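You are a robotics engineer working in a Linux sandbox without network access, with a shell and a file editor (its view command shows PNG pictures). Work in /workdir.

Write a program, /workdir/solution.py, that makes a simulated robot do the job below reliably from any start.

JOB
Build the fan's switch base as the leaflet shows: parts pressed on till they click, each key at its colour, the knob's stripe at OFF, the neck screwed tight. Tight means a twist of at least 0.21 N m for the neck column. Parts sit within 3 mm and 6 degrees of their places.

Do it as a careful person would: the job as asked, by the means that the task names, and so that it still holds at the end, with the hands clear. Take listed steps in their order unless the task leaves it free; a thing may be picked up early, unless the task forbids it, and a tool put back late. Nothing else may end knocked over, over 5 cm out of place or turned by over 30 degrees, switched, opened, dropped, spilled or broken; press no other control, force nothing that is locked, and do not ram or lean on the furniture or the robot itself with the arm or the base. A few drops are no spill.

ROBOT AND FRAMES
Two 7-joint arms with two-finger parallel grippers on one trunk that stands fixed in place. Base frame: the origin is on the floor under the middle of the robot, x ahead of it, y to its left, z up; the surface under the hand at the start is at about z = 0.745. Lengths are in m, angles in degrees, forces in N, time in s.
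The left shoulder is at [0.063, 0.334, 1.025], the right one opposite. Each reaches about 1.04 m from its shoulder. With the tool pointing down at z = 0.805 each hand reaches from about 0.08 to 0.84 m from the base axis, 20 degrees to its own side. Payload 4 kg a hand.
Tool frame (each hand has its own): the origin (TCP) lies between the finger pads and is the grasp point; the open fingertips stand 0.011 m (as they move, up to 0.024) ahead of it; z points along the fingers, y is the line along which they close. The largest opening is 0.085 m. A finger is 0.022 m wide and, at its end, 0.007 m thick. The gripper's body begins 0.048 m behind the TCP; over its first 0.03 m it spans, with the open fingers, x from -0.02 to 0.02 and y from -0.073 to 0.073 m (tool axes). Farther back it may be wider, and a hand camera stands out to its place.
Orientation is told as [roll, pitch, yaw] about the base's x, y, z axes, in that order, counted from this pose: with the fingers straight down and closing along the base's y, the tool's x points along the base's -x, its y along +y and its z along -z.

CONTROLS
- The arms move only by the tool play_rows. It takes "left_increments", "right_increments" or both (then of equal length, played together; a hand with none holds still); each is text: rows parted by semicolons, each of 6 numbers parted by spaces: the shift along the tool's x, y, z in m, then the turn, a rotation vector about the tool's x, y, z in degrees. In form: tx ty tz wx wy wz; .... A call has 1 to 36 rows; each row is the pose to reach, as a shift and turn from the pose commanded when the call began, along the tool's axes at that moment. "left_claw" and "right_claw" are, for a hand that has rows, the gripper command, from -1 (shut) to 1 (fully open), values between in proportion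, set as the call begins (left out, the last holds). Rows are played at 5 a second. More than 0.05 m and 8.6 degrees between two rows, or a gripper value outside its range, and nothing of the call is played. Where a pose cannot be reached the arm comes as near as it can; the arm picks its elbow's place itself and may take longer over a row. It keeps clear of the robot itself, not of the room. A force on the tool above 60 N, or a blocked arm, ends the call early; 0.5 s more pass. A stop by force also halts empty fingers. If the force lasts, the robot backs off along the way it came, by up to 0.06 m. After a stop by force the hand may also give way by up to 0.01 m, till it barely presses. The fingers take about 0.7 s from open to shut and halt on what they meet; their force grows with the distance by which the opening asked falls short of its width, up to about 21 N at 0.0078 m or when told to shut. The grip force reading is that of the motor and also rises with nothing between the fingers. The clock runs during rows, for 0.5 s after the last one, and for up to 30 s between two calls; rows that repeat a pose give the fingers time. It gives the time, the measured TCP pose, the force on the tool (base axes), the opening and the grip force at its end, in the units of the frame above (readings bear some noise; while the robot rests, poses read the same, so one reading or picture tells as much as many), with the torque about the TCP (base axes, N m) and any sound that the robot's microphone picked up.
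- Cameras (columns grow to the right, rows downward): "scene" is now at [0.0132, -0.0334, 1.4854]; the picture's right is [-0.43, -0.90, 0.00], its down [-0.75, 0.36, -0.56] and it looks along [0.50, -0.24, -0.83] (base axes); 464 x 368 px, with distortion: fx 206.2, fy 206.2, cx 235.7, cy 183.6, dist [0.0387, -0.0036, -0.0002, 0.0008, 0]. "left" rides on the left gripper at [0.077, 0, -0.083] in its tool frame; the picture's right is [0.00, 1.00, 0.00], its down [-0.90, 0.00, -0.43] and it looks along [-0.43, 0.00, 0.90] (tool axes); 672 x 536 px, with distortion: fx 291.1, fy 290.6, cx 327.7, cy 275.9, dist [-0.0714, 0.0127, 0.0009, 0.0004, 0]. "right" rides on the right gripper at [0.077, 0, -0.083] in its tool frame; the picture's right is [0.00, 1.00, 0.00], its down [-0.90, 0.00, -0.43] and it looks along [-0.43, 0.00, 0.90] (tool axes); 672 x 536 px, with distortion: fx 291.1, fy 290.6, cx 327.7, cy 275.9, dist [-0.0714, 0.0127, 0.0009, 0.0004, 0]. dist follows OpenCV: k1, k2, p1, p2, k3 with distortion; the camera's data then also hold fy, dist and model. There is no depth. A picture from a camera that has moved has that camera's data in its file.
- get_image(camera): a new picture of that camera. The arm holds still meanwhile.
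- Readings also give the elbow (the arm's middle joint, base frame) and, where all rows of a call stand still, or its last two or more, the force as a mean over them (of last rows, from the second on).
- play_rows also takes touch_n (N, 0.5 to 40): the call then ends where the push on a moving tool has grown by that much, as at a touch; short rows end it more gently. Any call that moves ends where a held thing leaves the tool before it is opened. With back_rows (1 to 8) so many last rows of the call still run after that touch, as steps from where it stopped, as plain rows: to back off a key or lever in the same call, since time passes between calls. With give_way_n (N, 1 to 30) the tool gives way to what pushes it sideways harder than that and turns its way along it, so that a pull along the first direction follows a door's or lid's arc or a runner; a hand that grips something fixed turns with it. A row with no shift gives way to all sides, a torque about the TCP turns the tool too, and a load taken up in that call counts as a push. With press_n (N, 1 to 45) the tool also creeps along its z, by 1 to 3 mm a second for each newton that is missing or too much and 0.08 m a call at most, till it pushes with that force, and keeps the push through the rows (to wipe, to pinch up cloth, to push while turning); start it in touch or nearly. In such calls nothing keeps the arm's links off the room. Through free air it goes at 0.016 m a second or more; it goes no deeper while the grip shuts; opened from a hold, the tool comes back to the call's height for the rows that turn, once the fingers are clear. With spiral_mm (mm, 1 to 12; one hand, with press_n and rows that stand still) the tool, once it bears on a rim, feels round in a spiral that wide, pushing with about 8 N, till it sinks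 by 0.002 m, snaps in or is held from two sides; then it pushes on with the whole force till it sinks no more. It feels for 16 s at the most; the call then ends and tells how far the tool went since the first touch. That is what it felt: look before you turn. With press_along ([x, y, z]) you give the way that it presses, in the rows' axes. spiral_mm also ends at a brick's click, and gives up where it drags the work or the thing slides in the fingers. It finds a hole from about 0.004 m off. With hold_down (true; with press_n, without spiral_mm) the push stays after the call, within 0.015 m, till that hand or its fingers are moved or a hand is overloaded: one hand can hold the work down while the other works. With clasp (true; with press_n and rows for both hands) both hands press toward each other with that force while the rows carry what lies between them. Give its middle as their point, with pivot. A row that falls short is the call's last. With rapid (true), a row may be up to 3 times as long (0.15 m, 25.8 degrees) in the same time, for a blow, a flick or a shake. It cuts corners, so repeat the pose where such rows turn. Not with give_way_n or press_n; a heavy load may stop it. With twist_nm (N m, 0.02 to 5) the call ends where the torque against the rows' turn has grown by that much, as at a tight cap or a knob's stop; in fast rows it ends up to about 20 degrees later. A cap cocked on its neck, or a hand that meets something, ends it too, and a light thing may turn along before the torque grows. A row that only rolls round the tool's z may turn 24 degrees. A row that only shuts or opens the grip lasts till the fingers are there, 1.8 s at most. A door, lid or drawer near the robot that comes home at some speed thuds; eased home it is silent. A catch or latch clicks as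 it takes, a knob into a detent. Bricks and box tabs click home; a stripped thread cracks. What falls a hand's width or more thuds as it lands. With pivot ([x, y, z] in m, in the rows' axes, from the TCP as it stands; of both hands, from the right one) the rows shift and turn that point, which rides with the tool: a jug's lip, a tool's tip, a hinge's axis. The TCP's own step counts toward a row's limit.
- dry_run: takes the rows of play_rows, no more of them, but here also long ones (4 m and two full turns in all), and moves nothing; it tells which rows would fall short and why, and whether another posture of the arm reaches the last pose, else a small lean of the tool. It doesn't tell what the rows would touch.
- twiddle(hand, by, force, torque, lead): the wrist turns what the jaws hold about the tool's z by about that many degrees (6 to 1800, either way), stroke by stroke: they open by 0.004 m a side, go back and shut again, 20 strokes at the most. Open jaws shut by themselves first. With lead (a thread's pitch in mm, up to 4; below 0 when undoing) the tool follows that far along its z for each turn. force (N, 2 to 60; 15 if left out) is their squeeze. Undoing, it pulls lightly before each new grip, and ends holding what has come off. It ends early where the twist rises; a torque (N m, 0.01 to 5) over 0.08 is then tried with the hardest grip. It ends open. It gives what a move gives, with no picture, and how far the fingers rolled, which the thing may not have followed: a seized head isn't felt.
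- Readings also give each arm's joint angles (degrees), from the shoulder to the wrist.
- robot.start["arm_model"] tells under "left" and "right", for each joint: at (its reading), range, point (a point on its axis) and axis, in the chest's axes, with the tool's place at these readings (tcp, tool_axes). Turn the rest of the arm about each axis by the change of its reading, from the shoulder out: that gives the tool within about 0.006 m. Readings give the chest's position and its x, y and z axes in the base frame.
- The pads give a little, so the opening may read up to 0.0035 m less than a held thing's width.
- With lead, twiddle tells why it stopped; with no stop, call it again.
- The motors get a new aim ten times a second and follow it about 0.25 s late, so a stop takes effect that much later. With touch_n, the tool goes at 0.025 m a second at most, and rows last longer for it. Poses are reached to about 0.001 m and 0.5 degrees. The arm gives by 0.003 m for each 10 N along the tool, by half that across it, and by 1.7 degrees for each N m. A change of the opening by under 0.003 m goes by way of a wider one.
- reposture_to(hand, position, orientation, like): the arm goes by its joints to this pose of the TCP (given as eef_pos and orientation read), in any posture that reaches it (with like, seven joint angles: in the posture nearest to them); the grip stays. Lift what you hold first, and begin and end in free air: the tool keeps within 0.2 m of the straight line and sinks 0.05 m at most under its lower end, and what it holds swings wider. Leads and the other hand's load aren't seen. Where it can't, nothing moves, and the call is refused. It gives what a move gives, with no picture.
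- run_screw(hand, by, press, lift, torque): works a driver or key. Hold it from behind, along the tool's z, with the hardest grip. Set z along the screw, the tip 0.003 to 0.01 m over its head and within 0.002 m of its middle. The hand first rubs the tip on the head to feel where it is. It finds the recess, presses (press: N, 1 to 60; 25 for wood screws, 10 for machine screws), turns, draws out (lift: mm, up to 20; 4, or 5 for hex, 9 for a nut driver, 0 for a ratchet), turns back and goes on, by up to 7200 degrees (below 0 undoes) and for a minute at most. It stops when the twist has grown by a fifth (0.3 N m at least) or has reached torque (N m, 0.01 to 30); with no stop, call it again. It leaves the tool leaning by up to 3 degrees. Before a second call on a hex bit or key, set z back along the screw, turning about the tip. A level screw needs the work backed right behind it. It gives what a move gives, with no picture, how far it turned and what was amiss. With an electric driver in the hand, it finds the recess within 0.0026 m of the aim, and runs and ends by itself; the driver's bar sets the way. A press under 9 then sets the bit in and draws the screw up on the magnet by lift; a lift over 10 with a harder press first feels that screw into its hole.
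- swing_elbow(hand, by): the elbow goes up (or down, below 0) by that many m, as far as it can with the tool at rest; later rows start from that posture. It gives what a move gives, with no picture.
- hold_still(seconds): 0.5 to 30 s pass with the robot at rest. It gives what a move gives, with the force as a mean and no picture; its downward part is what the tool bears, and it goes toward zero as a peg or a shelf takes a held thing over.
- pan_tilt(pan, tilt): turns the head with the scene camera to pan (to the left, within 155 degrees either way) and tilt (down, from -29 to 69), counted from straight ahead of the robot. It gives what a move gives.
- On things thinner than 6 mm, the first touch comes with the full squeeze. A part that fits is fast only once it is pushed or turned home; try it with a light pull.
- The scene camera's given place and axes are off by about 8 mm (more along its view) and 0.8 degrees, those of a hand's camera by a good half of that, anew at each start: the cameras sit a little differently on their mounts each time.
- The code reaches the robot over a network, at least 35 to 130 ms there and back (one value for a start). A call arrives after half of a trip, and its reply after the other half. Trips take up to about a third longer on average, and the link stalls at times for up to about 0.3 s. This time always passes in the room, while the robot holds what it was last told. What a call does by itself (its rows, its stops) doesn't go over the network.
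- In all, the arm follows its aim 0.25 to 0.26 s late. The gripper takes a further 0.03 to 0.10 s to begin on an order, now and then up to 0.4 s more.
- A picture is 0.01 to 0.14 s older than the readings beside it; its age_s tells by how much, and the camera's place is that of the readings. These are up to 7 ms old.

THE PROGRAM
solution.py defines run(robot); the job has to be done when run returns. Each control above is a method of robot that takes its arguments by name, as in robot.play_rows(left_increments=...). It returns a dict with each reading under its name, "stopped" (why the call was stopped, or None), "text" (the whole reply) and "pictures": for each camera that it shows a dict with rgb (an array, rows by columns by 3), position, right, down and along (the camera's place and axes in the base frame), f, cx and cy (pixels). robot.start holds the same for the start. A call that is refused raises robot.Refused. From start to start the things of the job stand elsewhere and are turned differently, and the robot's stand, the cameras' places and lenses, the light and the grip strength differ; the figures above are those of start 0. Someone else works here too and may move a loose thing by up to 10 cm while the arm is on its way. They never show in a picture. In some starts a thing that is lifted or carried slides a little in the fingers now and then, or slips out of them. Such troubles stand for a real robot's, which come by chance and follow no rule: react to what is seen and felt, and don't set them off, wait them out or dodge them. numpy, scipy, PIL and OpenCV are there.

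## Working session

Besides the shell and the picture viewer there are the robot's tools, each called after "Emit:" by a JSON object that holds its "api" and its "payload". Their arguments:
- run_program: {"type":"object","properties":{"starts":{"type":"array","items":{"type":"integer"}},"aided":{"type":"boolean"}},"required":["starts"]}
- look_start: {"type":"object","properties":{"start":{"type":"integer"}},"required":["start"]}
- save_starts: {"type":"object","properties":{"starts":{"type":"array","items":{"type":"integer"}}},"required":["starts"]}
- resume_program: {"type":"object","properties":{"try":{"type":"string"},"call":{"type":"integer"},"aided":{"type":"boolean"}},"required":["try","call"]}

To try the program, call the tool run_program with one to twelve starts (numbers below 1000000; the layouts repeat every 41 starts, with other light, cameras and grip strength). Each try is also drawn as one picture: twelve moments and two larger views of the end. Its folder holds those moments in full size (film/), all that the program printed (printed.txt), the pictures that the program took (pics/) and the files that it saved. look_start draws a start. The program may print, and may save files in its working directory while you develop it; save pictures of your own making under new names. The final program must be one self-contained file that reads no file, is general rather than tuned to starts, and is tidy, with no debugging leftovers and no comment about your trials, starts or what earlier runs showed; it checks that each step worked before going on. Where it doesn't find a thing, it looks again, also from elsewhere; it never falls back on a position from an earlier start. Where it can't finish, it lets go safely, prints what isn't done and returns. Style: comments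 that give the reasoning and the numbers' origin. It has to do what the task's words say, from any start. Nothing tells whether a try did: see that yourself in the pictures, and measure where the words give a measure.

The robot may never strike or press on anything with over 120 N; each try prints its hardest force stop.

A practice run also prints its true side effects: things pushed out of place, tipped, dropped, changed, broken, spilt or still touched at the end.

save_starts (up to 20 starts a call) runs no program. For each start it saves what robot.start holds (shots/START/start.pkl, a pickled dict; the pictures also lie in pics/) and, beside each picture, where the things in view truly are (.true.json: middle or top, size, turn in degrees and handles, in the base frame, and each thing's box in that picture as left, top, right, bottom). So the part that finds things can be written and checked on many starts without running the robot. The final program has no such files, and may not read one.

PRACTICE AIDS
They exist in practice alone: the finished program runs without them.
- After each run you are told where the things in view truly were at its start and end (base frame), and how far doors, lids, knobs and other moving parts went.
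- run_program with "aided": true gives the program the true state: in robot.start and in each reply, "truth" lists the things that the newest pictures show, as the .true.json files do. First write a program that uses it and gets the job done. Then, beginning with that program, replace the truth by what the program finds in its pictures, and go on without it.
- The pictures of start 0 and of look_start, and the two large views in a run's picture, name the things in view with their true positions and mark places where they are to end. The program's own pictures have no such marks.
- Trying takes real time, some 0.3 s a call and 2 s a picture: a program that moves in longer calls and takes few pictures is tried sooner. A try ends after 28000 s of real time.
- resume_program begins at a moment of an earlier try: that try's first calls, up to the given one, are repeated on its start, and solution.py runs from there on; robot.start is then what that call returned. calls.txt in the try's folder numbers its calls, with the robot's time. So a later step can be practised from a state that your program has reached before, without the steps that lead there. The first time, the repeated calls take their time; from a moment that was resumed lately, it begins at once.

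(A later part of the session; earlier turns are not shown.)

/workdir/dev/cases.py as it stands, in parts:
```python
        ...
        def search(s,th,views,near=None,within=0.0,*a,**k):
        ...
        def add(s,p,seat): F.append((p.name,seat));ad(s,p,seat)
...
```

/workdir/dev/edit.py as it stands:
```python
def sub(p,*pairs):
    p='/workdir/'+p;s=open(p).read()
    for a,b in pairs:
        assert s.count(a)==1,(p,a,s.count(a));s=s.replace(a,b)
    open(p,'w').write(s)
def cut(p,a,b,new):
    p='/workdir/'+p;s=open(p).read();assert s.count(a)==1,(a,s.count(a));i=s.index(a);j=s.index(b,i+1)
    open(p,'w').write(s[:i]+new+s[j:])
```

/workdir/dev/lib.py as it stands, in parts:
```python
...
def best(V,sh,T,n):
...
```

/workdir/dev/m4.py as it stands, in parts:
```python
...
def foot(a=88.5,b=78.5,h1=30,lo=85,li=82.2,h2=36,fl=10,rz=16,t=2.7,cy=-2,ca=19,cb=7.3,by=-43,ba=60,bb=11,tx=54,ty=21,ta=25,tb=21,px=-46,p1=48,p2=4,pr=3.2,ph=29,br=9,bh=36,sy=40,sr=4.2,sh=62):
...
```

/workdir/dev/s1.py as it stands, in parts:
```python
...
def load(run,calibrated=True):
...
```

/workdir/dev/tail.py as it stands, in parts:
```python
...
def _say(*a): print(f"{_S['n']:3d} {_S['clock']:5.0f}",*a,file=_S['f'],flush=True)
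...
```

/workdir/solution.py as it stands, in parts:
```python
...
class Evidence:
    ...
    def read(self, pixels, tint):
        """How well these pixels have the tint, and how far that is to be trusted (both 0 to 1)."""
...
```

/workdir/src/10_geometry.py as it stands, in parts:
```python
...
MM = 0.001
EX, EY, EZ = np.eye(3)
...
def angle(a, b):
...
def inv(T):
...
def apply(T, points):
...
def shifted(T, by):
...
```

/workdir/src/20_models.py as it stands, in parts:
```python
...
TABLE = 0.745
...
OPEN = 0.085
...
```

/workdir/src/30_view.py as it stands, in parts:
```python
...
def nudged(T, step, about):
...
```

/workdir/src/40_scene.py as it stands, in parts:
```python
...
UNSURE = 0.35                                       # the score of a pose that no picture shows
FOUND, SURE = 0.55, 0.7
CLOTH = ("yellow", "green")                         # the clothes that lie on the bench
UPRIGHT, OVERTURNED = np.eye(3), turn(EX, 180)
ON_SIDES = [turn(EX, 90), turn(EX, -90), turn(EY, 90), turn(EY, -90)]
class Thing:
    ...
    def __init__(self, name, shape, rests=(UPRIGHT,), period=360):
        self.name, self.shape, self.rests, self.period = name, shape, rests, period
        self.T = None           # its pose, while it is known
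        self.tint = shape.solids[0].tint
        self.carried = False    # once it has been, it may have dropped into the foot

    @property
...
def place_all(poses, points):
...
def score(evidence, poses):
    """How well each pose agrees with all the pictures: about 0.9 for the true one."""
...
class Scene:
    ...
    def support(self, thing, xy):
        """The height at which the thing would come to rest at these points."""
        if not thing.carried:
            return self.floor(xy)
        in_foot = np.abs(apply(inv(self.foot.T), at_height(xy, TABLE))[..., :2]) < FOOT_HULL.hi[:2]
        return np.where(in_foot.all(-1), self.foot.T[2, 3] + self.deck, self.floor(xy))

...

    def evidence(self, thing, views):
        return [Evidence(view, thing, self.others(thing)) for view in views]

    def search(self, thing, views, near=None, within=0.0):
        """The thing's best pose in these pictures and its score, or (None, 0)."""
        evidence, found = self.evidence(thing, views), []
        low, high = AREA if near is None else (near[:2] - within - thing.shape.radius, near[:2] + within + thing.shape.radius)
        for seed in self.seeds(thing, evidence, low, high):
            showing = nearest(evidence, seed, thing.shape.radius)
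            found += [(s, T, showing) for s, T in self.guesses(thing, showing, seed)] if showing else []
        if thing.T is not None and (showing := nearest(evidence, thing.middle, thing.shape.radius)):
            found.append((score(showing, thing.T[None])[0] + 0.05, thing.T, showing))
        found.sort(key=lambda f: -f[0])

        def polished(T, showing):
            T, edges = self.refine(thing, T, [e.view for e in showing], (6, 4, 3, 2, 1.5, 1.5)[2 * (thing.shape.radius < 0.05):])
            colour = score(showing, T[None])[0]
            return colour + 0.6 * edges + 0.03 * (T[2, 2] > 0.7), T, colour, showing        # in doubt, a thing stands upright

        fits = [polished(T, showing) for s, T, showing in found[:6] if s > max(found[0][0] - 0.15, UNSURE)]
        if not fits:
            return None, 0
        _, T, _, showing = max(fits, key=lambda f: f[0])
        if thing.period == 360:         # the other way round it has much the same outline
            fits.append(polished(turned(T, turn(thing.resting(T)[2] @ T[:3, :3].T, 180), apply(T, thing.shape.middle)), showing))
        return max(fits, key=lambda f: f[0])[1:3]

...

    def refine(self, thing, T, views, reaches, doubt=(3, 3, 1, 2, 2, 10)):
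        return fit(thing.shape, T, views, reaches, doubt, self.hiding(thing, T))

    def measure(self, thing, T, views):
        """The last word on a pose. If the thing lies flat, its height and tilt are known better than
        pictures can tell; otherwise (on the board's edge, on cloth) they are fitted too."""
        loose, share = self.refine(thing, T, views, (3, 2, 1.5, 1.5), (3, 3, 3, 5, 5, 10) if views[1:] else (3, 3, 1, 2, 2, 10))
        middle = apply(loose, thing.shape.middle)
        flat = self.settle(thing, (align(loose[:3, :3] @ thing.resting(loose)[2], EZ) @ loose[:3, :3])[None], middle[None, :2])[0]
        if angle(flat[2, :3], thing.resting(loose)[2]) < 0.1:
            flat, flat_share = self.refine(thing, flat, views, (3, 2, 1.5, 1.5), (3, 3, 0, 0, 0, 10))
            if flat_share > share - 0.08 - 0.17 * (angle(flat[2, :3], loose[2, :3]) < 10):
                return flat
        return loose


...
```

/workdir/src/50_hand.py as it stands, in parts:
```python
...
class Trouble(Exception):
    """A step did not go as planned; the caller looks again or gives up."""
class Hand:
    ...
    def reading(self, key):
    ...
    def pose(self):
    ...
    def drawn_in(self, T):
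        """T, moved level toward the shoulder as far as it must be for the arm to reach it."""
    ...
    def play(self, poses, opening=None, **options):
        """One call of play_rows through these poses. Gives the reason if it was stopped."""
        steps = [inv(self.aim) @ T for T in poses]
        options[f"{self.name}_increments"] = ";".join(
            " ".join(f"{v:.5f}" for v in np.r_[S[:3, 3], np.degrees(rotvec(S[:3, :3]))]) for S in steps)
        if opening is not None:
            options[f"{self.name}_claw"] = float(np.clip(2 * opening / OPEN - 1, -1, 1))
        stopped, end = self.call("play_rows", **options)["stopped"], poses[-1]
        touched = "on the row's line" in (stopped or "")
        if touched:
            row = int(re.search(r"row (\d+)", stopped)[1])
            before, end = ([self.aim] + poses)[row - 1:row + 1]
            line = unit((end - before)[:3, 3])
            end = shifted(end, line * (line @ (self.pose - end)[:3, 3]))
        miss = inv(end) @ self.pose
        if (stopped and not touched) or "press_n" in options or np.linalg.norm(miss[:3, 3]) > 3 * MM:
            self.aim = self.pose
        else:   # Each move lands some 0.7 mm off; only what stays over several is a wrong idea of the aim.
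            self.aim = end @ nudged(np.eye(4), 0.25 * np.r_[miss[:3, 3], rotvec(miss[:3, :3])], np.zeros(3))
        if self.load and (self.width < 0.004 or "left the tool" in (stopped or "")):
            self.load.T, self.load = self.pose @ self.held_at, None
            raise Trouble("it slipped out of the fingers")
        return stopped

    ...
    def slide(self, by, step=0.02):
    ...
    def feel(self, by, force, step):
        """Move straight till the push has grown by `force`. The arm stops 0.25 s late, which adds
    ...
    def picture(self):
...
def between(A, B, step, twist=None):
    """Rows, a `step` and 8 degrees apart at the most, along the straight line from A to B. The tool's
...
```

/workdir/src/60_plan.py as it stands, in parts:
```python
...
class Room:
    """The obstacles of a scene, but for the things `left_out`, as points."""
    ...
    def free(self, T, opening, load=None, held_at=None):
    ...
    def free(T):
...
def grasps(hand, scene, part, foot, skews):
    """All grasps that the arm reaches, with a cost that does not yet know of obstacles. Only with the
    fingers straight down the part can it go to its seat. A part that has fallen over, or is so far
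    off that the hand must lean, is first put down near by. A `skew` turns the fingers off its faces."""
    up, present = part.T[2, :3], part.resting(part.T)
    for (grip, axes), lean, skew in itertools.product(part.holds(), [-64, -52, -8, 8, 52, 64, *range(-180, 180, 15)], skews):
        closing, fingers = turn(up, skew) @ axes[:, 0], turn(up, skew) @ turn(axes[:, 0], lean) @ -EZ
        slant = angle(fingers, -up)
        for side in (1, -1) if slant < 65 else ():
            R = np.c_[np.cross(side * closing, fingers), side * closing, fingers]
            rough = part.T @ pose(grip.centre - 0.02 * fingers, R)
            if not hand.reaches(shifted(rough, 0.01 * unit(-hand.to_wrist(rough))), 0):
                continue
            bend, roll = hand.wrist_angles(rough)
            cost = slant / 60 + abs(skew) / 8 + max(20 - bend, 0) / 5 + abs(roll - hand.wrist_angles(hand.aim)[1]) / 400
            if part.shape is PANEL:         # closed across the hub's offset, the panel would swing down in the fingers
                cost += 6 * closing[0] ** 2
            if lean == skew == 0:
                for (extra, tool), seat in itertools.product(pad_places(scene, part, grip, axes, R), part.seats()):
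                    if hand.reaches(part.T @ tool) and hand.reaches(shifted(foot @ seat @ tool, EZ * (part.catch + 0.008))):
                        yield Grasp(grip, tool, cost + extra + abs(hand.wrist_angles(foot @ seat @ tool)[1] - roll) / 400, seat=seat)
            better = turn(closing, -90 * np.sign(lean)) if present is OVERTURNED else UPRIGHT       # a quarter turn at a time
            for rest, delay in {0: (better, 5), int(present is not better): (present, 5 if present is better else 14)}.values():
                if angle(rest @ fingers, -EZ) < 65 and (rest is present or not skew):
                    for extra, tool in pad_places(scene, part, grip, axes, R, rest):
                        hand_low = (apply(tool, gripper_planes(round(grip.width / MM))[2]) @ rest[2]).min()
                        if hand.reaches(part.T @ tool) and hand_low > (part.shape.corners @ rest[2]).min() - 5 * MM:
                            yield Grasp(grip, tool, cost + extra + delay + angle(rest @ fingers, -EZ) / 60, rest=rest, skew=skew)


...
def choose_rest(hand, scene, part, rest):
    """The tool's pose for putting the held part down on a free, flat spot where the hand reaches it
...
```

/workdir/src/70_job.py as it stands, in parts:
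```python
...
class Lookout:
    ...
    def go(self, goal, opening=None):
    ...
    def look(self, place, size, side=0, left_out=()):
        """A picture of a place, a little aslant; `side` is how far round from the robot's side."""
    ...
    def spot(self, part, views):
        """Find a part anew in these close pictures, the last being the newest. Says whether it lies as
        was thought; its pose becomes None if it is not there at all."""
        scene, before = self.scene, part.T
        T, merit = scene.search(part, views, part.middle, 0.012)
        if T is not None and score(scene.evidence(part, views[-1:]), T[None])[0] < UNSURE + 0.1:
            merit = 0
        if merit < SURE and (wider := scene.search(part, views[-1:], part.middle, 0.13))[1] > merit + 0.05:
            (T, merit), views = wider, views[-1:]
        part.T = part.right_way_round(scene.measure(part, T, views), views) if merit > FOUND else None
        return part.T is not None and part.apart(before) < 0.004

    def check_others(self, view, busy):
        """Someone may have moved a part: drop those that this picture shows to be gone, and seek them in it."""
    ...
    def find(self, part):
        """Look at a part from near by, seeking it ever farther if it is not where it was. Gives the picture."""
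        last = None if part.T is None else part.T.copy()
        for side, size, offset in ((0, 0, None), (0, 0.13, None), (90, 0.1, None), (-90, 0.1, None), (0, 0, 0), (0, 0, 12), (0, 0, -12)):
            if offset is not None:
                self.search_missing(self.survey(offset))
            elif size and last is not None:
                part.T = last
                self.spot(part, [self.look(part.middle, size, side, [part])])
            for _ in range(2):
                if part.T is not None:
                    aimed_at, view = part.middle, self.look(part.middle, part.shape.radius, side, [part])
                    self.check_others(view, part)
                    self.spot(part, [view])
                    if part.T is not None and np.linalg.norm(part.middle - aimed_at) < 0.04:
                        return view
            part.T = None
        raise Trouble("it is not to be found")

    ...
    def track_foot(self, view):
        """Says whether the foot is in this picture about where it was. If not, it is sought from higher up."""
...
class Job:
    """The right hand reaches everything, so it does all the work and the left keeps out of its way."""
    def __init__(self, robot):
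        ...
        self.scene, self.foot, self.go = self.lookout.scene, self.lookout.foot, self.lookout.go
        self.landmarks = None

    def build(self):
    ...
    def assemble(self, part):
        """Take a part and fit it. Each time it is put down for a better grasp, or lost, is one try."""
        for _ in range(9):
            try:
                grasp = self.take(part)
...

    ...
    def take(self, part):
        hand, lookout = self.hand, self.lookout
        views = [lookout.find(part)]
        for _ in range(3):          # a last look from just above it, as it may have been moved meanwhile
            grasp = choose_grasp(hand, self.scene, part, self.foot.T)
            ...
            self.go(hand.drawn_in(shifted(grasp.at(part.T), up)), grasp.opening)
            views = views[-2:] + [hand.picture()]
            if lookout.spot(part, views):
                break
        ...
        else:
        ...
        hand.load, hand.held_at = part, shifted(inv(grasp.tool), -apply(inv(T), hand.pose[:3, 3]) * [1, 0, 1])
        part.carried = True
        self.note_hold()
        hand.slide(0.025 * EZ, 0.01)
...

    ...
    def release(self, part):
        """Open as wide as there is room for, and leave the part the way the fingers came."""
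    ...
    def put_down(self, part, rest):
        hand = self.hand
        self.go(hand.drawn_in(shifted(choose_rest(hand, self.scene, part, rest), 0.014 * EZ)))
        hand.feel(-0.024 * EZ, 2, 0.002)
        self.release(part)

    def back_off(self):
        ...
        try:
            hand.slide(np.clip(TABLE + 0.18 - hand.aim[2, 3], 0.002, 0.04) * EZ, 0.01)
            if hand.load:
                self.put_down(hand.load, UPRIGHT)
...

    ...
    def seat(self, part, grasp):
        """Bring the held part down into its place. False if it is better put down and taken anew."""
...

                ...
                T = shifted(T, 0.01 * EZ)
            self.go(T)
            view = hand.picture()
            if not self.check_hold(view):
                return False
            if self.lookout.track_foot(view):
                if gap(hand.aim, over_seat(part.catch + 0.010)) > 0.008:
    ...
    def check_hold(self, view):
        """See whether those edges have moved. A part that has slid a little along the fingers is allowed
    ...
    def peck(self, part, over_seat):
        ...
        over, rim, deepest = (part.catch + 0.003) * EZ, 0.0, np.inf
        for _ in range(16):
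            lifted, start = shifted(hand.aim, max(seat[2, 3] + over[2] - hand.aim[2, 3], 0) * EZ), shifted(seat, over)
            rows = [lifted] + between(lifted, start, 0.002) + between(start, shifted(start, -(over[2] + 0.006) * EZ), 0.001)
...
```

```bash
cd /workdir; grep -n "===\|!!!" runs/019_start33/steps.txt | head -30; grep -B8 -A6 "slipped" runs/019_start33/steps.txt | grep -v "search\|picture"| cut -c1-220; dev/L 019_start33 100 112 200; cat src/30_view.py
```

```text
37: 22    36 === weight
51: 29    68 !!! weight: it slipped out of the fingers
83: 45    93 === capacitor
95: 49    99 !!! capacitor: it is no longer where it was
109: 54   106 !!! capacitor: it is no longer where it was
173: 94   176 === switch block
215:114   206 === timer
247:131   242 === panel
278:147   270 === neck
312:164   424 === white key
352:187   462 === yellow key
383:203   491 === red key
444:240   559 !!! red key: it does not click
452:243   564 !!! red key: no place to look from
456:244   568 !!! red key: no place to look from
460:245   572 !!! red key: no place to look from
464:246   575 !!! red key: no place to look from
468:247   579 !!! red key: no place to look from
472:248   582 !!! red key: no place to look from
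476:249   586 !!! red key: no place to look from
480:250   590 !!! red key: no place to look from
483:251   593 !!! Stopped: the red key could not be fitted.
486:252   596 !!! Not fitted: red key, blue key, knob, lens.
 24    59    grasp SEAT w=36 open=52 lean=0 skew=0 cost=1.6 tip=[ 0.  0. 12.] room=6.8
 25    62   play_ x5 {'claw': 0.22352941176470598} p=[ 485.2 -231.1  818.5] F=[ 0.1 -0.2  0.3] w=52.3 q6,7=41,54 sw=13  
 26    62    spot weight same=True at [ 484.3 -232.1  764.9] yaw 173.8 tilt 0 | ERR [ 0.3 -0.1 -0.1] dyaw -0.2 true tilt 0
 27    64   play_ x8 {'touch_n': 4} p=[ 484.  -232.   789.7] F=[-0.4  0.  -0.2] w=52.2 q6,7=36,53 sw=13  
 28    66   play_ x1 {'claw': -1.0} p=[ 484.5 -232.4  790.1] F=[ 1.3  0.2 -0.2] w=35.9 q6,7=37,53 sw=13  
 29    68   play_ x4  p=[ 485.3 -231.9  814.2] F=[-0.4 -0.1  0.4] w=0.0 q6,7=40,54 sw=13 stopped in row 4 (right hand): the held thing left the tool; the commanded pose is now the measured one 
 29    68 !!! weight: it slipped out of the fingers
 29    68  -- back_off
 30    70   play_ x5  p=[ 484.6 -232.   853.9] F=[-0.2 -0.3  1.2] w=0.0 q6,7=46,56 sw=13  
 30    70  -- take
 31    72   play_ x5 {'claw': 1.0} p=[ 466.5 -301.2  864.5] F=[-1.  -0.9  0.8] w=85.2 q6,7=24,77 sw=14  
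100 185 search switch block n=1 w=0.012 -> 0.72 at [543.4 59.4 773.9] yaw -115.8 tilt 1 | ERR [1.4 -0.6 -0.1] dyaw -2.8 tt 0
100 185 spot switch block same=True at [542.6 59.7 774.5] yaw -114.9 tilt 0 | ERR [0.6 -0.3 0.5] dyaw -1.9 tt 0
101 187 x5 {'claw': 1.0} p=[521.4 109.8 866. ] F=[0.5 1.2 0.2] w=85.1 sw=-1 
102 187 search switch block n=1 w=0.012 -> 0.82 at [541.7 60. 774. ] yaw -113.8 tilt 2 | ERR [-0.3 -0. 0. ] dyaw -0.8 tt 0
102 187 spot switch block same=True at [541.6 59.9 774.5] yaw -113.4 tilt 0 | ERR [-0.4 -0.1 0.5] dyaw -0.4 tt 0
102 187 grasp SEAT w=20 open=36 lean=0 skew=0 cost=1.4 tip=[0. 0. 8.] room=30.0
103 189 x6 {'claw': -0.15} p=[541.2 60.2 831.8] F=[-0.5 -0.1 0.5] w=36.1 sw=-4 
104 189 search switch block n=2 w=0.012 -> 0.78 at [541.6 60.1 774.2] yaw -114.0 tilt 2 | ERR [-0.4 0.1 0.2] dyaw -1.0 tt 0
104 189 spot switch block same=True at [541.5 60. 774.5] yaw -113.5 tilt 0 | ERR [-0.5 -0. 0.5] dyaw -0.5 tt 0
105 193 x12 {'touch_n': 4} p=[542.1 60.7 786.7] F=[0.2 -0.1 -0.3] w=36.1 sw=-3 
106 194 x1 {'claw': -1.0} p=[542.2 60.6 787.2] F=[-0.1 0.2 1.7] w=20.0 sw=-4 
107 195 x4 p=[542.7 60.2 811.3] F=[-0.5 -0.6 -0.2] w=20.0 sw=-3 
107 195 -- seat
108 199 x16 p=[570.2 -279.4 812.1] F=[-1.2 0. -0.4] w=20.0 sw=2 
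109 199 hold ok=True moved [0.8 0. 0.3] [0. 0. 0.] share 0.50 at [570.2 -280.2 799.4] yaw -90.2 tilt 0 | ERR [0.2 -0.2 4.4] dyaw -0.2 tt 0
109 199 foot share 0.56 at [612.9 -279.8 785. ] yaw -89.9 tilt 0 | ERR [-0.1 0.2 -0. ] dyaw 0.1 tt 0
110 201 x4 {'touch_n': 2.5} p=[570.8 -279. 808.1] F=[0.4 -0.5 -0.3] w=20.0 sw=0 
111 203 x9 {'touch_n': 2.5} p=[571.1 -279.4 801.8] F=[1.2 -0.3 -2.5] w=20.0 sw=0 TOUCH row 5 {'heard': 'snap'}
111 203 sink True off [0.2 -0.4 4.6]
111 203 -- finish
111 203 push True
112 204 x1 {'claw': -0.31} p=[571.2 -279.5 802.8] F=[0.5 1.2 -0.4] w=28.8 sw=-0 
# ----------------------------------------------------------------------------------------------
# Pictures, and fitting models to their edges
# ----------------------------------------------------------------------------------------------
BORDER = 24         # px added round a picture, since taking out the lens's barrel widens it
MOUNT_DOUBT = (5, 5, 8, 0.6, 0.6, 0.6)      # mm and degrees by which a hand camera may sit off its told place


class View:
    """One picture, redrawn as a pinhole camera would have taken it."""

    def __init__(self, picture, hand):
        self.hand = hand
        self.f, self.centre = picture["f"], np.array([picture["cx"], picture["cy"]]) + BORDER
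        height, width = picture["rgb"].shape[:2]
        lens = np.array([[picture["f"], 0, picture["cx"]], [0, picture.get("fy", self.f), picture["cy"]], [0, 0, 1]])
        plain = np.array([[self.f, 0, self.centre[0]], [0, self.f, self.centre[1]], [0, 0, 1]])
        u, v = cv2.initUndistortRectifyMap(lens, np.array(picture.get("dist", [0] * 5), float), None, plain,
                                           (width + 2 * BORDER, height + 2 * BORDER), cv2.CV_32FC1)
        self.rgb = cv2.remap(np.ascontiguousarray(picture["rgb"]), u, v, cv2.INTER_CUBIC, borderMode=cv2.BORDER_REPLICATE)
        self.framed = (u > 2) & (v > 2) & (u < width - 3) & (v < height - 3)
        self.framed[[0, -1]] = self.framed[:, [0, -1]] = False
        self.free = self.past_fingers = self.framed     # where neither the hand nor its load is in the way; where the hand is not
        self.tints = {}
        axes = np.c_[picture["right"], picture["down"], picture["along"]]
        self.told = pose(picture["position"], Rotation.from_matrix(axes).as_matrix())

    def tone(self):
        """Colours on a root scale, on which steps in dark and in light places weigh alike."""
        return cv2.GaussianBlur(np.sqrt(self.rgb.astype(np.float32) + 4) * 16, (0, 0), 0.7)

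    @property
    def hues(self):
        """Lightness and two colour ratios, relative to the wood. Upright faces are darker and, lit
        from the bench, yellower than level ones; the last term takes that out of the lightness."""
        logs = np.log(cv2.GaussianBlur(self.rgb.astype(np.float32), (0, 0), 0.6) + 10) - np.log(self.hand.wood + 10, dtype=np.float32)
        red, green, blue = cv2.split(logs)
        return (red + green + blue) / 3 + 1.7 * (green - blue), red - green, green - blue

    def tint(self, name):
        """How well each pixel has this tint, 0 to 255."""
        if not self.tints:
            hues = self.hues
            for key, ranges in TINTS.items():
                depth = [np.minimum(h - lo, hi - h) / soft for h, (lo, hi), soft in zip(hues, ranges, (0.3, 0.08, 0.08))]
                self.tints[key] = (255 * np.clip(0.5 + functools.reduce(np.minimum, depth), 0, 1)).astype(np.uint8)
        return self.tints[name]

    @property
    def pose(self):
        return self.told @ self.hand.mount_error

    def outline(self, corners, pad, into, value=1):
        """Paint the hull of these points, `pad` px wider, into a mask. What lies behind the camera
        is cut off along the lines between the points."""
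        q = apply(inv(self.pose), corners)
        front, behind = q[q[:, 2] > 0.01], q[q[:, 2] <= 0.01]
        if len(front):
            cuts = front[:, None] + (behind - front[:, None]) * ((0.01 - front[:, None, 2:]) / (behind[:, 2:] - front[:, None, 2:]))
            q = np.vstack([front, cuts.reshape(-1, 3)])
            hull = cv2.convexHull(np.round(self.centre + self.f * q[:, :2] / q[:, 2:]).astype(np.int32))
            cv2.fillPoly(into, [hull], value)
            cv2.polylines(into, [hull], True, value, 2 * pad + 1)

    def leave_out(self, point_sets, pad):
        mask = np.zeros(self.free.shape, np.uint8)
        for corners in point_sets:
            self.outline(corners, pad, mask)
        self.free = self.free & (mask == 0)

    def with_load(self):
        """The same picture for a look at what the hand holds."""
        view = copy.copy(self)
        view.free = self.past_fingers
        return view

    def project(self, points):
        q = apply(inv(self.pose), points)
        return self.centre + self.f * q[..., :2] / np.maximum(q[..., 2:], 0.005)

    def rays(self, pixels):
        q = (np.asarray(pixels, float) - self.centre) / self.f
        return np.concatenate([q, np.ones_like(q[..., :1])], -1) @ self.pose[:3, :3].T

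    def on_level(self, pixels, z):
        ray, eye = self.rays(pixels), self.pose[:3, 3]
        return eye + ray * ((z - eye[2]) / np.minimum(ray[..., 2:], -1e-3))

    def shows(self, pixels):
        return look_up(self.free, pixels)


def look_up(image, pixels):
    """The nearest pixels' values; beyond the image those of its border."""
    u = np.clip(pixels[..., 0] + 0.5, 0, image.shape[1] - 1).astype(int)
    return image[np.clip(pixels[..., 1] + 0.5, 0, image.shape[0] - 1).astype(int), u]


def sample(image, pixels):
    pixels = pixels.astype(np.float32)
    return cv2.remap(image, pixels[..., 0], pixels[..., 1], cv2.INTER_LINEAR, borderMode=cv2.BORDER_REPLICATE)


def colour_step(view, pairs):
    """How much the colour differs between two tables of points."""
    one, other = (sample(view.tone, view.project(points)) for points in pairs)
    return np.linalg.norm(one - other, axis=2)


def match_edges(view, shape, T, reach, others=(), tint=None):
    """For each edge sample of the model that shows, look `reach` px across the edge for the best
    colour step. Gives the samples' indices and places, the rate at which a sample moves across
    its edge (px for each m), the step's distance (px) and its strength (0 to 1). With a `tint`
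    only the model's outline is matched, to where that tint ends: coarser, but it cannot be led
    astray by a neighbouring edge."""
    camera = view.pose
    index, outline = shape.visible(apply(inv(T), camera[:3, 3]))
    index = index[outline] if tint else index
    points = apply(T, shape.points[index])
    keep = view.shows(view.project(points))
    for other, at in others:
        keep &= ~other.blocks(apply(inv(at), points), apply(inv(at), camera[:3, 3]))
    index, points = index[keep], points[keep]
    if not len(index):
        return index, points, points, np.zeros(0), np.zeros(0)
    q, pixel = apply(inv(camera), points), view.project(points)
    along = unit(view.project(points + 0.1 * MM * shape.tangents[index] @ T[:3, :3].T) - pixel)
    across = np.c_[-along[:, 1], along[:, 0]]
    steps = np.arange(-np.ceil(reach) - 1.5, np.ceil(reach) + 1.6, 0.5)
    line = pixel[:, None] + steps[:, None] * across[:, None]
    image = view.tint(tint) if tint else view.tone
    colours = np.mean([np.atleast_3d(sample(image, line + k * along[:, None])) for k in (-1.2, 0, 1.2)], 0) * (0.15 if tint else 1)
    slope = np.linalg.norm(colours[:, 2:] - colours[:, :-2], axis=2)
    left, mid, right, steps = slope[:, :-2], slope[:, 1:-1], slope[:, 2:], steps[2:-2]
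    strength = mid ** 2 / (mid ** 2 + 6.0 ** 2)             # grain alone makes steps of about 2
    merit = np.sqrt(mid) * strength * np.exp(-(steps / reach) ** 2) * (mid >= left) * (mid > right)
    at = np.arange(len(index)), merit.argmax(1)
    offset = steps[at[1]] + 0.25 * np.clip((left - right)[at] / np.minimum((left - 2 * mid + right)[at], -1e-6), -1, 1)
    rate = np.c_[across, -(across * q[:, :2]).sum(1) / q[:, 2]] * (view.f / q[:, 2:])
    return index, points, rate @ camera[:3, :3].T, offset, strength[at] * (merit[at] > 0)


def nudged(T, step, about):
    return shifted(turned(T, cv2.Rodrigues(step[3:6])[0], about), step[:3])




def fit(shape, T, views, reaches, doubt, others=(), axes=np.eye(3), tint=None, calibrate=None):
    """Move a model till its edges lie on the pictures' edges, looking less far (`reaches`, px) in
    each round. `doubt` is how far (3 x mm, 3 x degrees, along `axes`) the first guess may be off.
    Given a hand to `calibrate`, the seat of its camera is fitted as well. Gives the pose and the
    share of the edge samples that found an edge."""
    first, frame = T, np.kron(np.eye(2), axes)
    scale = np.r_[[MM] * 3, [np.radians(1)] * 3]
    prior = 1 / (np.r_[np.maximum(doubt, 1e-3), MOUNT_DOUBT if calibrate else [1e-3] * 6] * np.tile(scale, 2)) ** 2
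    for reach in reaches:
        middle, mount = apply(T, shape.middle), calibrate.mount_error if calibrate else np.eye(4)
        gone = np.r_[frame.T @ np.r_[middle - apply(first, shape.middle), rotvec(T[:3, :3] @ first[:3, :3].T)],
                     mount[:3, 3], rotvec(mount[:3, :3])]
        A, b, found = np.diag(prior), -prior * gone, [np.zeros(0)]
        for view in views:
            _, points, rate, offset, strength = match_edges(view, shape, T, reach, others, tint)
            own_rate, own_points = rate @ view.pose[:3, :3], apply(inv(view.pose), points)
            J = np.c_[np.c_[rate, np.cross(points - middle, rate)] @ frame, -own_rate, -np.cross(own_points, own_rate)]
            weight = strength / (1 + (offset / (0.25 * reach + 0.1)) ** 2)
            A, b = A + J.T @ (J * weight[:, None]), b + J.T @ (weight * offset)
            found.append(strength / (1 + offset ** 4))
        step = 1.2 * np.linalg.solve(A, b)          # reweighting makes a plain step fall short
        T = nudged(T, frame @ step[:6], middle)
        if calibrate:
            calibrate.mount_error = mount @ nudged(np.eye(4), step[6:], np.zeros(3))
    found = np.concatenate(found)
    return T, found.sum() / max(len(found), 20)
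```

```bash
cd /workdir/dev
python - <<'E' || exit
from edit import *
sub('src/40_scene.py',
('''        self.carried = False    # once it has been, it may have dropped into the foot
''','''        self.astray = False     # it was lost from the fingers, or is in the foot: it may lie on anything, at any slant
'''),
('''        if not thing.carried:
''','''        if not thing.astray:
'''),
('''    def evidence(self, thing, views):
''','''    def tumbled(self, thing, evidence, guesses):
        """Shake each guess free of its support, ever more gently, toward the poses that score best."""
        shape, rng = thing.shape, np.random.default_rng(0)
        for size in 0.75 ** np.arange(8):
            better = []
            for _, T in guesses:
                middle = apply(T, shape.middle)
                steps = rng.normal(size=(120, 6)) * size * [0.005, 0.005, 0.009, 0.35, 0.35, 0.2]
                poses = np.array([T] + [nudged(T, step, middle) for step in steps])
                poses[:, 2, 3] += np.maximum(TABLE - place_all(poses, shape.rough)[..., 2].min(1), 0)
                scores = score(evidence, poses)
                better.append((scores.max(), poses[scores.argmax()]))
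            guesses = sorted(better, key=lambda guess: -guess[0])[:max(4, len(better) - 1)]
        return guesses

    def evidence(self, thing, views):
'''),
('''            found += [(s, T, showing) for s, T in self.guesses(thing, showing, seed)] if showing else []
''','''            guesses = self.guesses(thing, showing, seed) if showing else []
            if thing.astray and showing[1:] and guesses[0][0] > UNSURE:
                guesses = guesses[:2] + self.tumbled(thing, showing, guesses)
            found += [(s, T, showing) for s, T in guesses]
'''),
('''            T, edges = self.refine(thing, T, [e.view for e in showing], (6, 4, 3, 2, 1.5, 1.5)[2 * (thing.shape.radius < 0.05):])
''','''            reaches = (6, 4, 3, 2, 1.5, 1.5)[2 * (thing.shape.radius < 0.05):]
            T, edges = self.refine(thing, T, [e.view for e in showing], reaches, LOOSE if thing.astray and showing[1:] else RESTING)
'''),
('''reaches, doubt=(3, 3, 1, 2, 2, 10)):''','''reaches, doubt):'''),
('''(3, 3, 3, 5, 5, 10) if views[1:] else (3, 3, 1, 2, 2, 10))''','''LOOSE if views[1:] else RESTING)'''),
('''(3, 2, 1.5, 1.5), (3, 3, 0, 0, 0, 10))''','''(3, 2, 1.5, 1.5), FLAT)'''),
('''0.17 * (angle(flat[2, :3], loose[2, :3]) < 10):''','''0.17 * (angle(flat[2, :3], loose[2, :3]) < 10 and not thing.astray):'''),
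('''UPRIGHT, OVERTURNED =''','''FLAT, RESTING, LOOSE = (3, 3, 0, 0, 0, 10), (3, 3, 1, 2, 2, 10), (3, 3, 3, 5, 5, 10)      # doubts about a pose, see `fit`
UPRIGHT, OVERTURNED ='''))
sub('src/50_hand.py',
('''        if (stopped and not touched) or "press_n" in options or np.linalg.norm(miss[:3, 3]) > 3 * MM:
            self.aim = self.pose
        else:''','''        if (stopped and not touched) or "press_n" in options:
            self.aim = self.pose
        elif np.linalg.norm(self.reading("force")) > 6:         # it bears on something, and the arm gives
            self.aim = end
        elif np.linalg.norm(miss[:3, 3]) > 3 * MM:
            self.aim = self.pose
        else:'''))
sub('src/60_plan.py',
('''            if lean == skew == 0:
''','''            if lean == skew == 0 and not (part.astray and up[2] < 0.9999):
'''))
sub('src/70_job.py',
('''        if merit < SURE and (wider := scene.search(part, views[-1:], part.middle, 0.13))[1] > merit + 0.05:
            (T, merit), views = wider, views[-1:]
''','''        newest = views if part.astray else views[-1:]
        if merit < SURE and (wider := scene.search(part, newest, part.middle, 0.13))[1] > merit + 0.05:
            (T, merit), views = wider, newest
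'''),
('''seeking it ever farther if it is not where it was. Gives the picture."""''','''seeking it ever farther if it is not where it was. Gives the pictures:
        one will do for a part on the bench, but the height and slant of a stray one take three."""'''),
('''                    aimed_at, view = part.middle, self.look(part.middle, part.shape.radius, side, [part])
                    self.check_others(view, part)
                    self.spot(part, [view])
                    if part.T is not None and np.linalg.norm(part.middle - aimed_at) < 0.04:
                        return view
''','''                    aimed_at = part.middle
                    views = [self.look(aimed_at, part.shape.radius, side + more, [part]) for more in (100, -100, 0)[0 if part.astray else 2:]]
                    self.check_others(views[-1], part)
                    self.spot(part, views)
                    if part.T is not None and np.linalg.norm(part.middle - aimed_at) < 0.04:
                        return views
'''),
('''        for _ in range(9):
''','''        for _ in range(16):
'''),
('''        views = [lookout.find(part)]
''','''        views = lookout.find(part)
'''),
('''            views = views[-2:] + [hand.picture()]
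''','''            views = views[-3:] + [hand.picture()]
'''),
('''        part.carried = True
''','''        part.astray, self.held_width = True, hand.width
'''),
('''        self.landmarks = None
''','''        self.landmarks, self.held_width = None, 0.0         # how the held part looked, and how wide it was, when taken
'''),
('''        self.go(hand.drawn_in(shifted(choose_rest(hand, self.scene, part, rest), 0.014 * EZ)))
        hand.feel(-0.024 * EZ, 2, 0.002)
        self.release(part)
''','''        if self.lower_to(shifted(choose_rest(hand, self.scene, part, rest), 0.010 * EZ)):
            hand.feel(-0.02 * EZ, 2, 0.002)
        self.release(part)
        part.astray = False

    def lower_to(self, T):
        """Carry the held part to there. It may slide down the fingers on the way, so it comes in
        high and goes the last stretch by feel. Says whether it got there untouched."""
        hand = self.hand
        self.go(hand.drawn_in(shifted(T, 0.025 * EZ)))
        return not hand.play([hand.drawn_in(T) for T in between(hand.aim, T, 0.003)], touch_n=3)
'''),
('''            hand.slide(np.clip(TABLE + 0.18 - hand.aim[2, 3], 0.002, 0.04) * EZ, 0.01)
''','''            hand.play(between(hand.aim, shifted(hand.aim, np.clip(TABLE + 0.18 - hand.aim[2, 3], 0.002, 0.04) * EZ), 0.008))
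'''),
('''            self.go(T)
            view = hand.picture()
            if not self.check_hold(view):
                return False
''','''            if not self.lower_to(T) or abs(hand.width - self.held_width) > 2.5 * MM or not self.check_hold(view := hand.picture()):
                hand.slide(0.025 * EZ, 0.005)
                return False
'''))
E
cat > drops.py <<'E'
# practice only: the first time a part is carried to the foot, it is dropped somewhere over it
_rng=np.random.default_rng(int(_time.time())%1000);_done=set();_seat=Job.seat
def _drop_seat(j,part,grasp):
    h=j.hand
    if part.name not in _done and part.name not in _SKIP:
        _done.add(part.name);off=np.r_[_rng.normal(size=2)*_SIG,0];off[0]=-abs(off[0])
        T=shifted(j.foot.T@grasp.seat@inv(h.held_at),off+EZ*(part.catch+0.01));room=Room(j.scene,part)
        while room.free(T,h.width+0.012,part,h.held_at)<0.018: T=shifted(T,0.004*EZ)
        j.go(T);_say('DROP',part.name,off*1000);w=h.width
        h.play([h.aim]*3,min(w+0.012,OPEN));h.play([h.aim],0.0) if False else None
        h.load.T,h.load=h.pose@h.held_at,None
        raise Trouble('dropped on purpose')
    return _seat(j,part,grasp)
Job.seat=_drop_seat;_SKIP=();_SIG=0.022
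E
cat build.py; grep -n "refine(" ../src/*.py tail.py cases.py dbg.py | cut -c1-170
```

```text
# python dev/build.py [extra.py]  -> solution.py (src + optional practice-only tail)
import sys,glob
txt=''.join(open(f).read() for f in sorted(glob.glob('/workdir/src/*.py')))
import re
txt=re.sub(r'\n{4,}','\n\n\n',txt)
for e in sys.argv[1:]: txt+='\n\n'+open(e).read()
open('/workdir/solution.py','w').write(txt)
../src/40_scene.py:241:            T, edges = self.refine(thing, T, [e.view for e in showing], reaches, LOOSE if thing.astray and showing[1:] else RESTING)
../src/40_scene.py:296:    def refine(self, thing, T, views, reaches, doubt):
../src/40_scene.py:302:        loose, share = self.refine(thing, T, views, (3, 2, 1.5, 1.5), LOOSE if views[1:] else RESTING)
../src/40_scene.py:306:            flat, flat_share = self.refine(thing, flat, views, (3, 2, 1.5, 1.5), FLAT)
../src/70_job.py:468:        part.T, edges = self.scene.refine(part, self.foot.T @ seat, [view], (3, 2, 1.5), (2, 2, 0, 0, 0, 3))
```

```bash
cd /workdir/dev; python - <<'E' || exit
from edit import *
sub('src/70_job.py',
('''            if not self.lower_to(T) or abs(hand.width - self.held_width) > 2.5 * MM or not self.check_hold(view := hand.picture()):
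                hand.slide(0.025 * EZ, 0.005)
                return False
''','''            if not self.lower_to(T) or abs(hand.width - self.held_width) > 2.5 * MM:
                hand.held_at = shifted(hand.held_at, 0.015 * EZ)        # it has slid off its faces, or the foot was moved
                hand.slide(0.025 * EZ, 0.005)
                self.lookout.track_foot(hand.picture())
                return False
            view = hand.picture()
            if not self.check_hold(view):
                return False
'''),
('''            hand.feel(-0.02 * EZ, 2, 0.002)
''','''            hand.feel(-0.032 * EZ, 2, 0.002)
'''))
E
cd ..; python dev/build.py dev/tail.py dev/drops.py; python -m pyflakes solution.py 2>/dev/null | head; python -c "
import ast;ast.parse(open('solution.py').read())"; cat dev/replay.py dev/dbg.py dev/cases.py
```

```text
# offline replay of a logged run through the current src:  python replay.py RUN [stop_at_call]
import sys,os,glob,pickle,cv2,numpy as np
from truth import log
def full_log(run):
    L=log(run);P=[f for f in sorted(glob.glob(f'/workdir/runs/{run}/pics/*.png'),key=lambda f:int(os.path.basename(f).split('_')[0])) if not os.path.basename(f).startswith('000')];i=0
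    for n,k,r,t in L[1:]:
        for p in r.get('pictures',{}).values():
            if i<len(P): p['file']=P[i];i+=1
    return L
class End(BaseException): pass
class Replay:
    replay=True
    class Refused(Exception): pass
    def __init__(s,run,stop=10**9): s.L=full_log(run);s.start=s.L[0][2];s.i=0;s.stop=stop
    def __getattr__(s,n):
        def call(**k):
            s.i+=1
            if s.i>=len(s.L) or s.i>s.stop: raise End('end')
            m,kk,r,t=s.L[s.i]
            if m!=n: raise End(f'diverged at {s.i}: {n} vs {m}')
            if 'refused' in r: raise s.Refused(r['refused'])
            r=dict(r);r['pictures']={c:dict(p,rgb=cv2.imread(p['file'])[...,::-1]) for c,p in r['pictures'].items()}
            return r
        return call
def load(own=None):
    g={}
    if own: exec(compile(open(f'/workdir/runs/{own}/solution.py').read(),f'/workdir/runs/{own}/solution.py','exec'),g);return g
    for f in sorted(glob.glob('/workdir/src/*.py'))+['/workdir/dev/tail.py']: exec(compile(open(f).read(),f,'exec'),g)
    return g
def replay(run,stop=10**9,own=False,hook=None):
    """gives (globals, job, the frames' locals at the stop)"""
    g=load(run if own else None);os.makedirs(f'/tmp/rp/{run}',exist_ok=True);g['_S']['f']=open(f'/tmp/rp/{run}/steps.txt','w')
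    if hook: hook(g)
    job=g['Job'](Replay(run,stop));loc={}
    try: job.build()
    except (End,Exception) as e:
        tb=e.__traceback__;print('stopped:',repr(e))
        if not isinstance(e,(End,g['Trouble'])): import traceback;traceback.print_exc()
        while tb: loc[tb.tb_frame.f_code.co_name]=tb.tb_frame.f_locals;tb=tb.tb_next
    return g,job,loc
if __name__=='__main__': replay(sys.argv[1],int(sys.argv[2]) if sys.argv[2:] else 10**9)
# helpers on top of replay: views with truth
import sys,os
os.environ['OMP_NUM_THREADS']='1'
from replay import *
import numpy as np,cv2
from scipy.spatial.transform import Rotation
def go(run,stop=10**9,own=True):
    V=[None]
    def hook(g):
        f=g['Hand'].picture
        def picture(s):
            v=f(s);v.truth=g['_S']['truth'];v.call=g['_S']['n'];v.tool=s.pose;v.width=s.width;V.append(v);return v
        g['Hand'].picture=picture
    g,job,loc=replay(run,stop,own,hook)
    return g,job,loc,V
def draw(g,v,sh,T,size=400,rad=None,gamma=0.6,others=(),reach=2,show=True,at=None):
    c=g['apply'](T,sh.middle) if at is None else at;u=v.project(c);z=g['apply'](g['inv'](v.pose),c)[2];r=(rad or sh.radius*1.3)*v.f/z;k=size/(2*r)
    M=np.array([[-k,0,size/2+k*u[0]],[0,-k,size/2+k*u[1]]])
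    a=cv2.warpAffine(v.rgb[...,::-1].copy(),M,(size,size),flags=cv2.INTER_CUBIC);a=(255*(a/255.)**gamma).astype(np.uint8)
    if show:
        idx,P,gg,r,w=g['match_edges'](v,sh,T,reach,others)
        for p,rr,ww in zip(v.project(P)@M[:,:2].T+M[:,2],r,w):
            cv2.circle(a,tuple(int(round(x*8)) for x in p),10,(0,255,0) if abs(rr)<0.6 and ww>0.3 else (0,0,255),-1,cv2.LINE_AA,3)
    return a
def tile(ims,n,f):
    ims=list(ims)
    while len(ims)%n: ims.append(np.zeros_like(ims[0]))
    cv2.imwrite(f,np.vstack([np.hstack(ims[i:i+n]) for i in range(0,len(ims),n)]))
def upright(g,t,sh):
    return g['pose'](np.array(t['centre'])-[0,0,sh.middle[2]],g['turn']([0,0,1],t['yaw']))
# python cases.py get RUN...   : pull every Scene.search call out of a run (replayed with its own code)
# python cases.py test [RUN...] [name=part] : run them through the current src
import sys,os,pickle,time,glob
os.environ['OMP_NUM_THREADS']='1'
from replay import *
D='/workdir/dev/cases/';os.makedirs(D,exist_ok=True)
def get(run):
    C=[];P=[]
    def hook(g):
        vi=g['View'].__init__
        def init(s,p,h): vi(s,p,h);s.pic={k:v for k,v in p.items() if k!='rgb'}
        g['View'].__init__=init
        f=g['Hand'].picture
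        def picture(s):
            v=f(s);v.i=len(P);P.append(dict(pic=v.pic,free=np.packbits(v.free),past=np.packbits(v.past_fingers),truth=g['_S']['truth'],call=g['_S']['n'],tool=s.pose,width=s.width,load=s.load and s.load.name,held=s.held_at));return v
        g['Hand'].picture=picture
        se=g['Scene'].search
        def search(s,th,views,near=None,within=0.0,*a,**k):
            r=se(s,th,views,near,within,*a,**k);h=views[0].hand
            C.append(dict(name=th.name,views=[v.i for v in views],near=near,within=within,T={t.name:t.T for t in s.things},fitted=list(F),board=s.board,mount=h.mount_error.copy(),wood=h.wood,old=r));return r
        g['Scene'].search=search
        ad=g['Lookout'].add_to_foot
        def add(s,p,seat): F.append((p.name,seat));ad(s,p,seat)
        g['Lookout'].add_to_foot=add
    F=[];replay(run,own=True,hook=hook);pickle.dump((C,P),open(D+run+'.pkl','wb'))
class H: shoulder=np.array([.063,-.334,1.025])
class Set:
    def __init__(s,g,run): s.g=g;s.C,s.P=pickle.load(open(D+run+'.pkl','rb'));s.h=H();s.V={};s.feet={0:g['FOOT']}
    def view(s,i):
        if i not in s.V:
            p=s.P[i];v=s.g['View'](dict(p['pic'],rgb=cv2.imread(p['pic']['file'])[...,::-1]),s.h)
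            v.free,v.past_fingers=(np.unpackbits(p[k])[:v.free.size].reshape(v.free.shape)>0 for k in ('free','past'));s.V[i]=v
            for k in list(s.V)[:-14]: del s.V[k]
        return s.V[i]
    def setup(s,c):
        g=s.g;s.h.mount_error=c['mount'];s.h.wood=c['wood'];parts={p.name:p for p in sum(g['make_parts'](),[])}
        n=len(c['fitted'])
        for k in range(1,n+1):
            if k not in s.feet: nm,seat=c['fitted'][k-1];s.feet[k]=s.feet[k-1].joined(parts[nm].shape,seat)
        parts['foot']=g['Thing']('foot',s.feet[n]);parts['leaflet']=g['Thing']('leaflet',g['LEAFLET'])
        if any(f[0]=='panel' for f in c['fitted']): parts['foot'].tint='white'
        for k,T in c['T'].items(): parts[k].T=T
        S=g['Scene'](parts['foot'],[parts[k] for k in c['T'] if k!='foot']);S.board=c['board'];return S,parts[c['name']],[s.view(i) for i in c['views']]
def error(g,th,T,truth):
    if T is None: return True,'None'
    L=[t for t in truth if g['_NAME'].get(t['name'],t['name'])==th.name or (t['name']=='speed key' and th.name.endswith(' key'))]
    if not L: return False,'no truth'
    m=g['apply'](T,th.shape.middle);t=min(L,key=lambda t:np.linalg.norm(t['centre']-m));e=(m-t['centre'])*1000;p=th.period;tilt=g['angle'](T[:3,2],g['EZ'])
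    dy=(g['heading'](T[:3,0])-t['yaw']+p/2)%p-p/2 if p and t['tilt']<60 else 0
    return np.linalg.norm(e)>2.5 or abs(tilt-t['tilt'])>8 or abs(dy)>4,f"e={e} tilt {tilt:.0f}/{t['tilt']} dyaw {dy:.0f}"
def test(run,g,only=None):
    s=Set(g,run);sc={}
    for k,c in enumerate(s.C):
        if c['name']=='foot' or (only and only not in c['name']): continue
        S,th,V=s.setup(c);T,m=S.search(th,V,c['near'],c['within'])
        if T is not None and c['near'] is not None: T=S.measure(th,T,V)
        truth=sum([s.P[i]['truth'] for i in (c['views'] if c['near'] is None else c['views'][-1:])],[])
        bad,txt=error(g,th,T,truth);sc.setdefault(c['name'],[]).append(m)
        if bad or m<0.65: print(f"  {run} #{k} {c['name']} pics {c['views'][-3:]} w={c['within']} {m:.2f} (was {c['old'][1]:.2f}) {txt}",'BAD' if bad else '')
    print(run,' '.join(f"{k[:6]} {np.min(v):.2f}/{np.mean(v):.2f}" for k,v in sc.items()),flush=True)
if __name__=='__main__':
    A=[a for a in sys.argv[2:] if '=' not in a];only=next((a[5:] for a in sys.argv if a.startswith('name=')),None)
    if sys.argv[1]=='get':
        for r in A: get(r)
    else:
        g=load();g['_S']['f']=open('/dev/null','w')
        for r in A or sorted(os.path.basename(f)[:-4] for f in glob.glob(D+'*.pkl')): test(r,g,only)
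```

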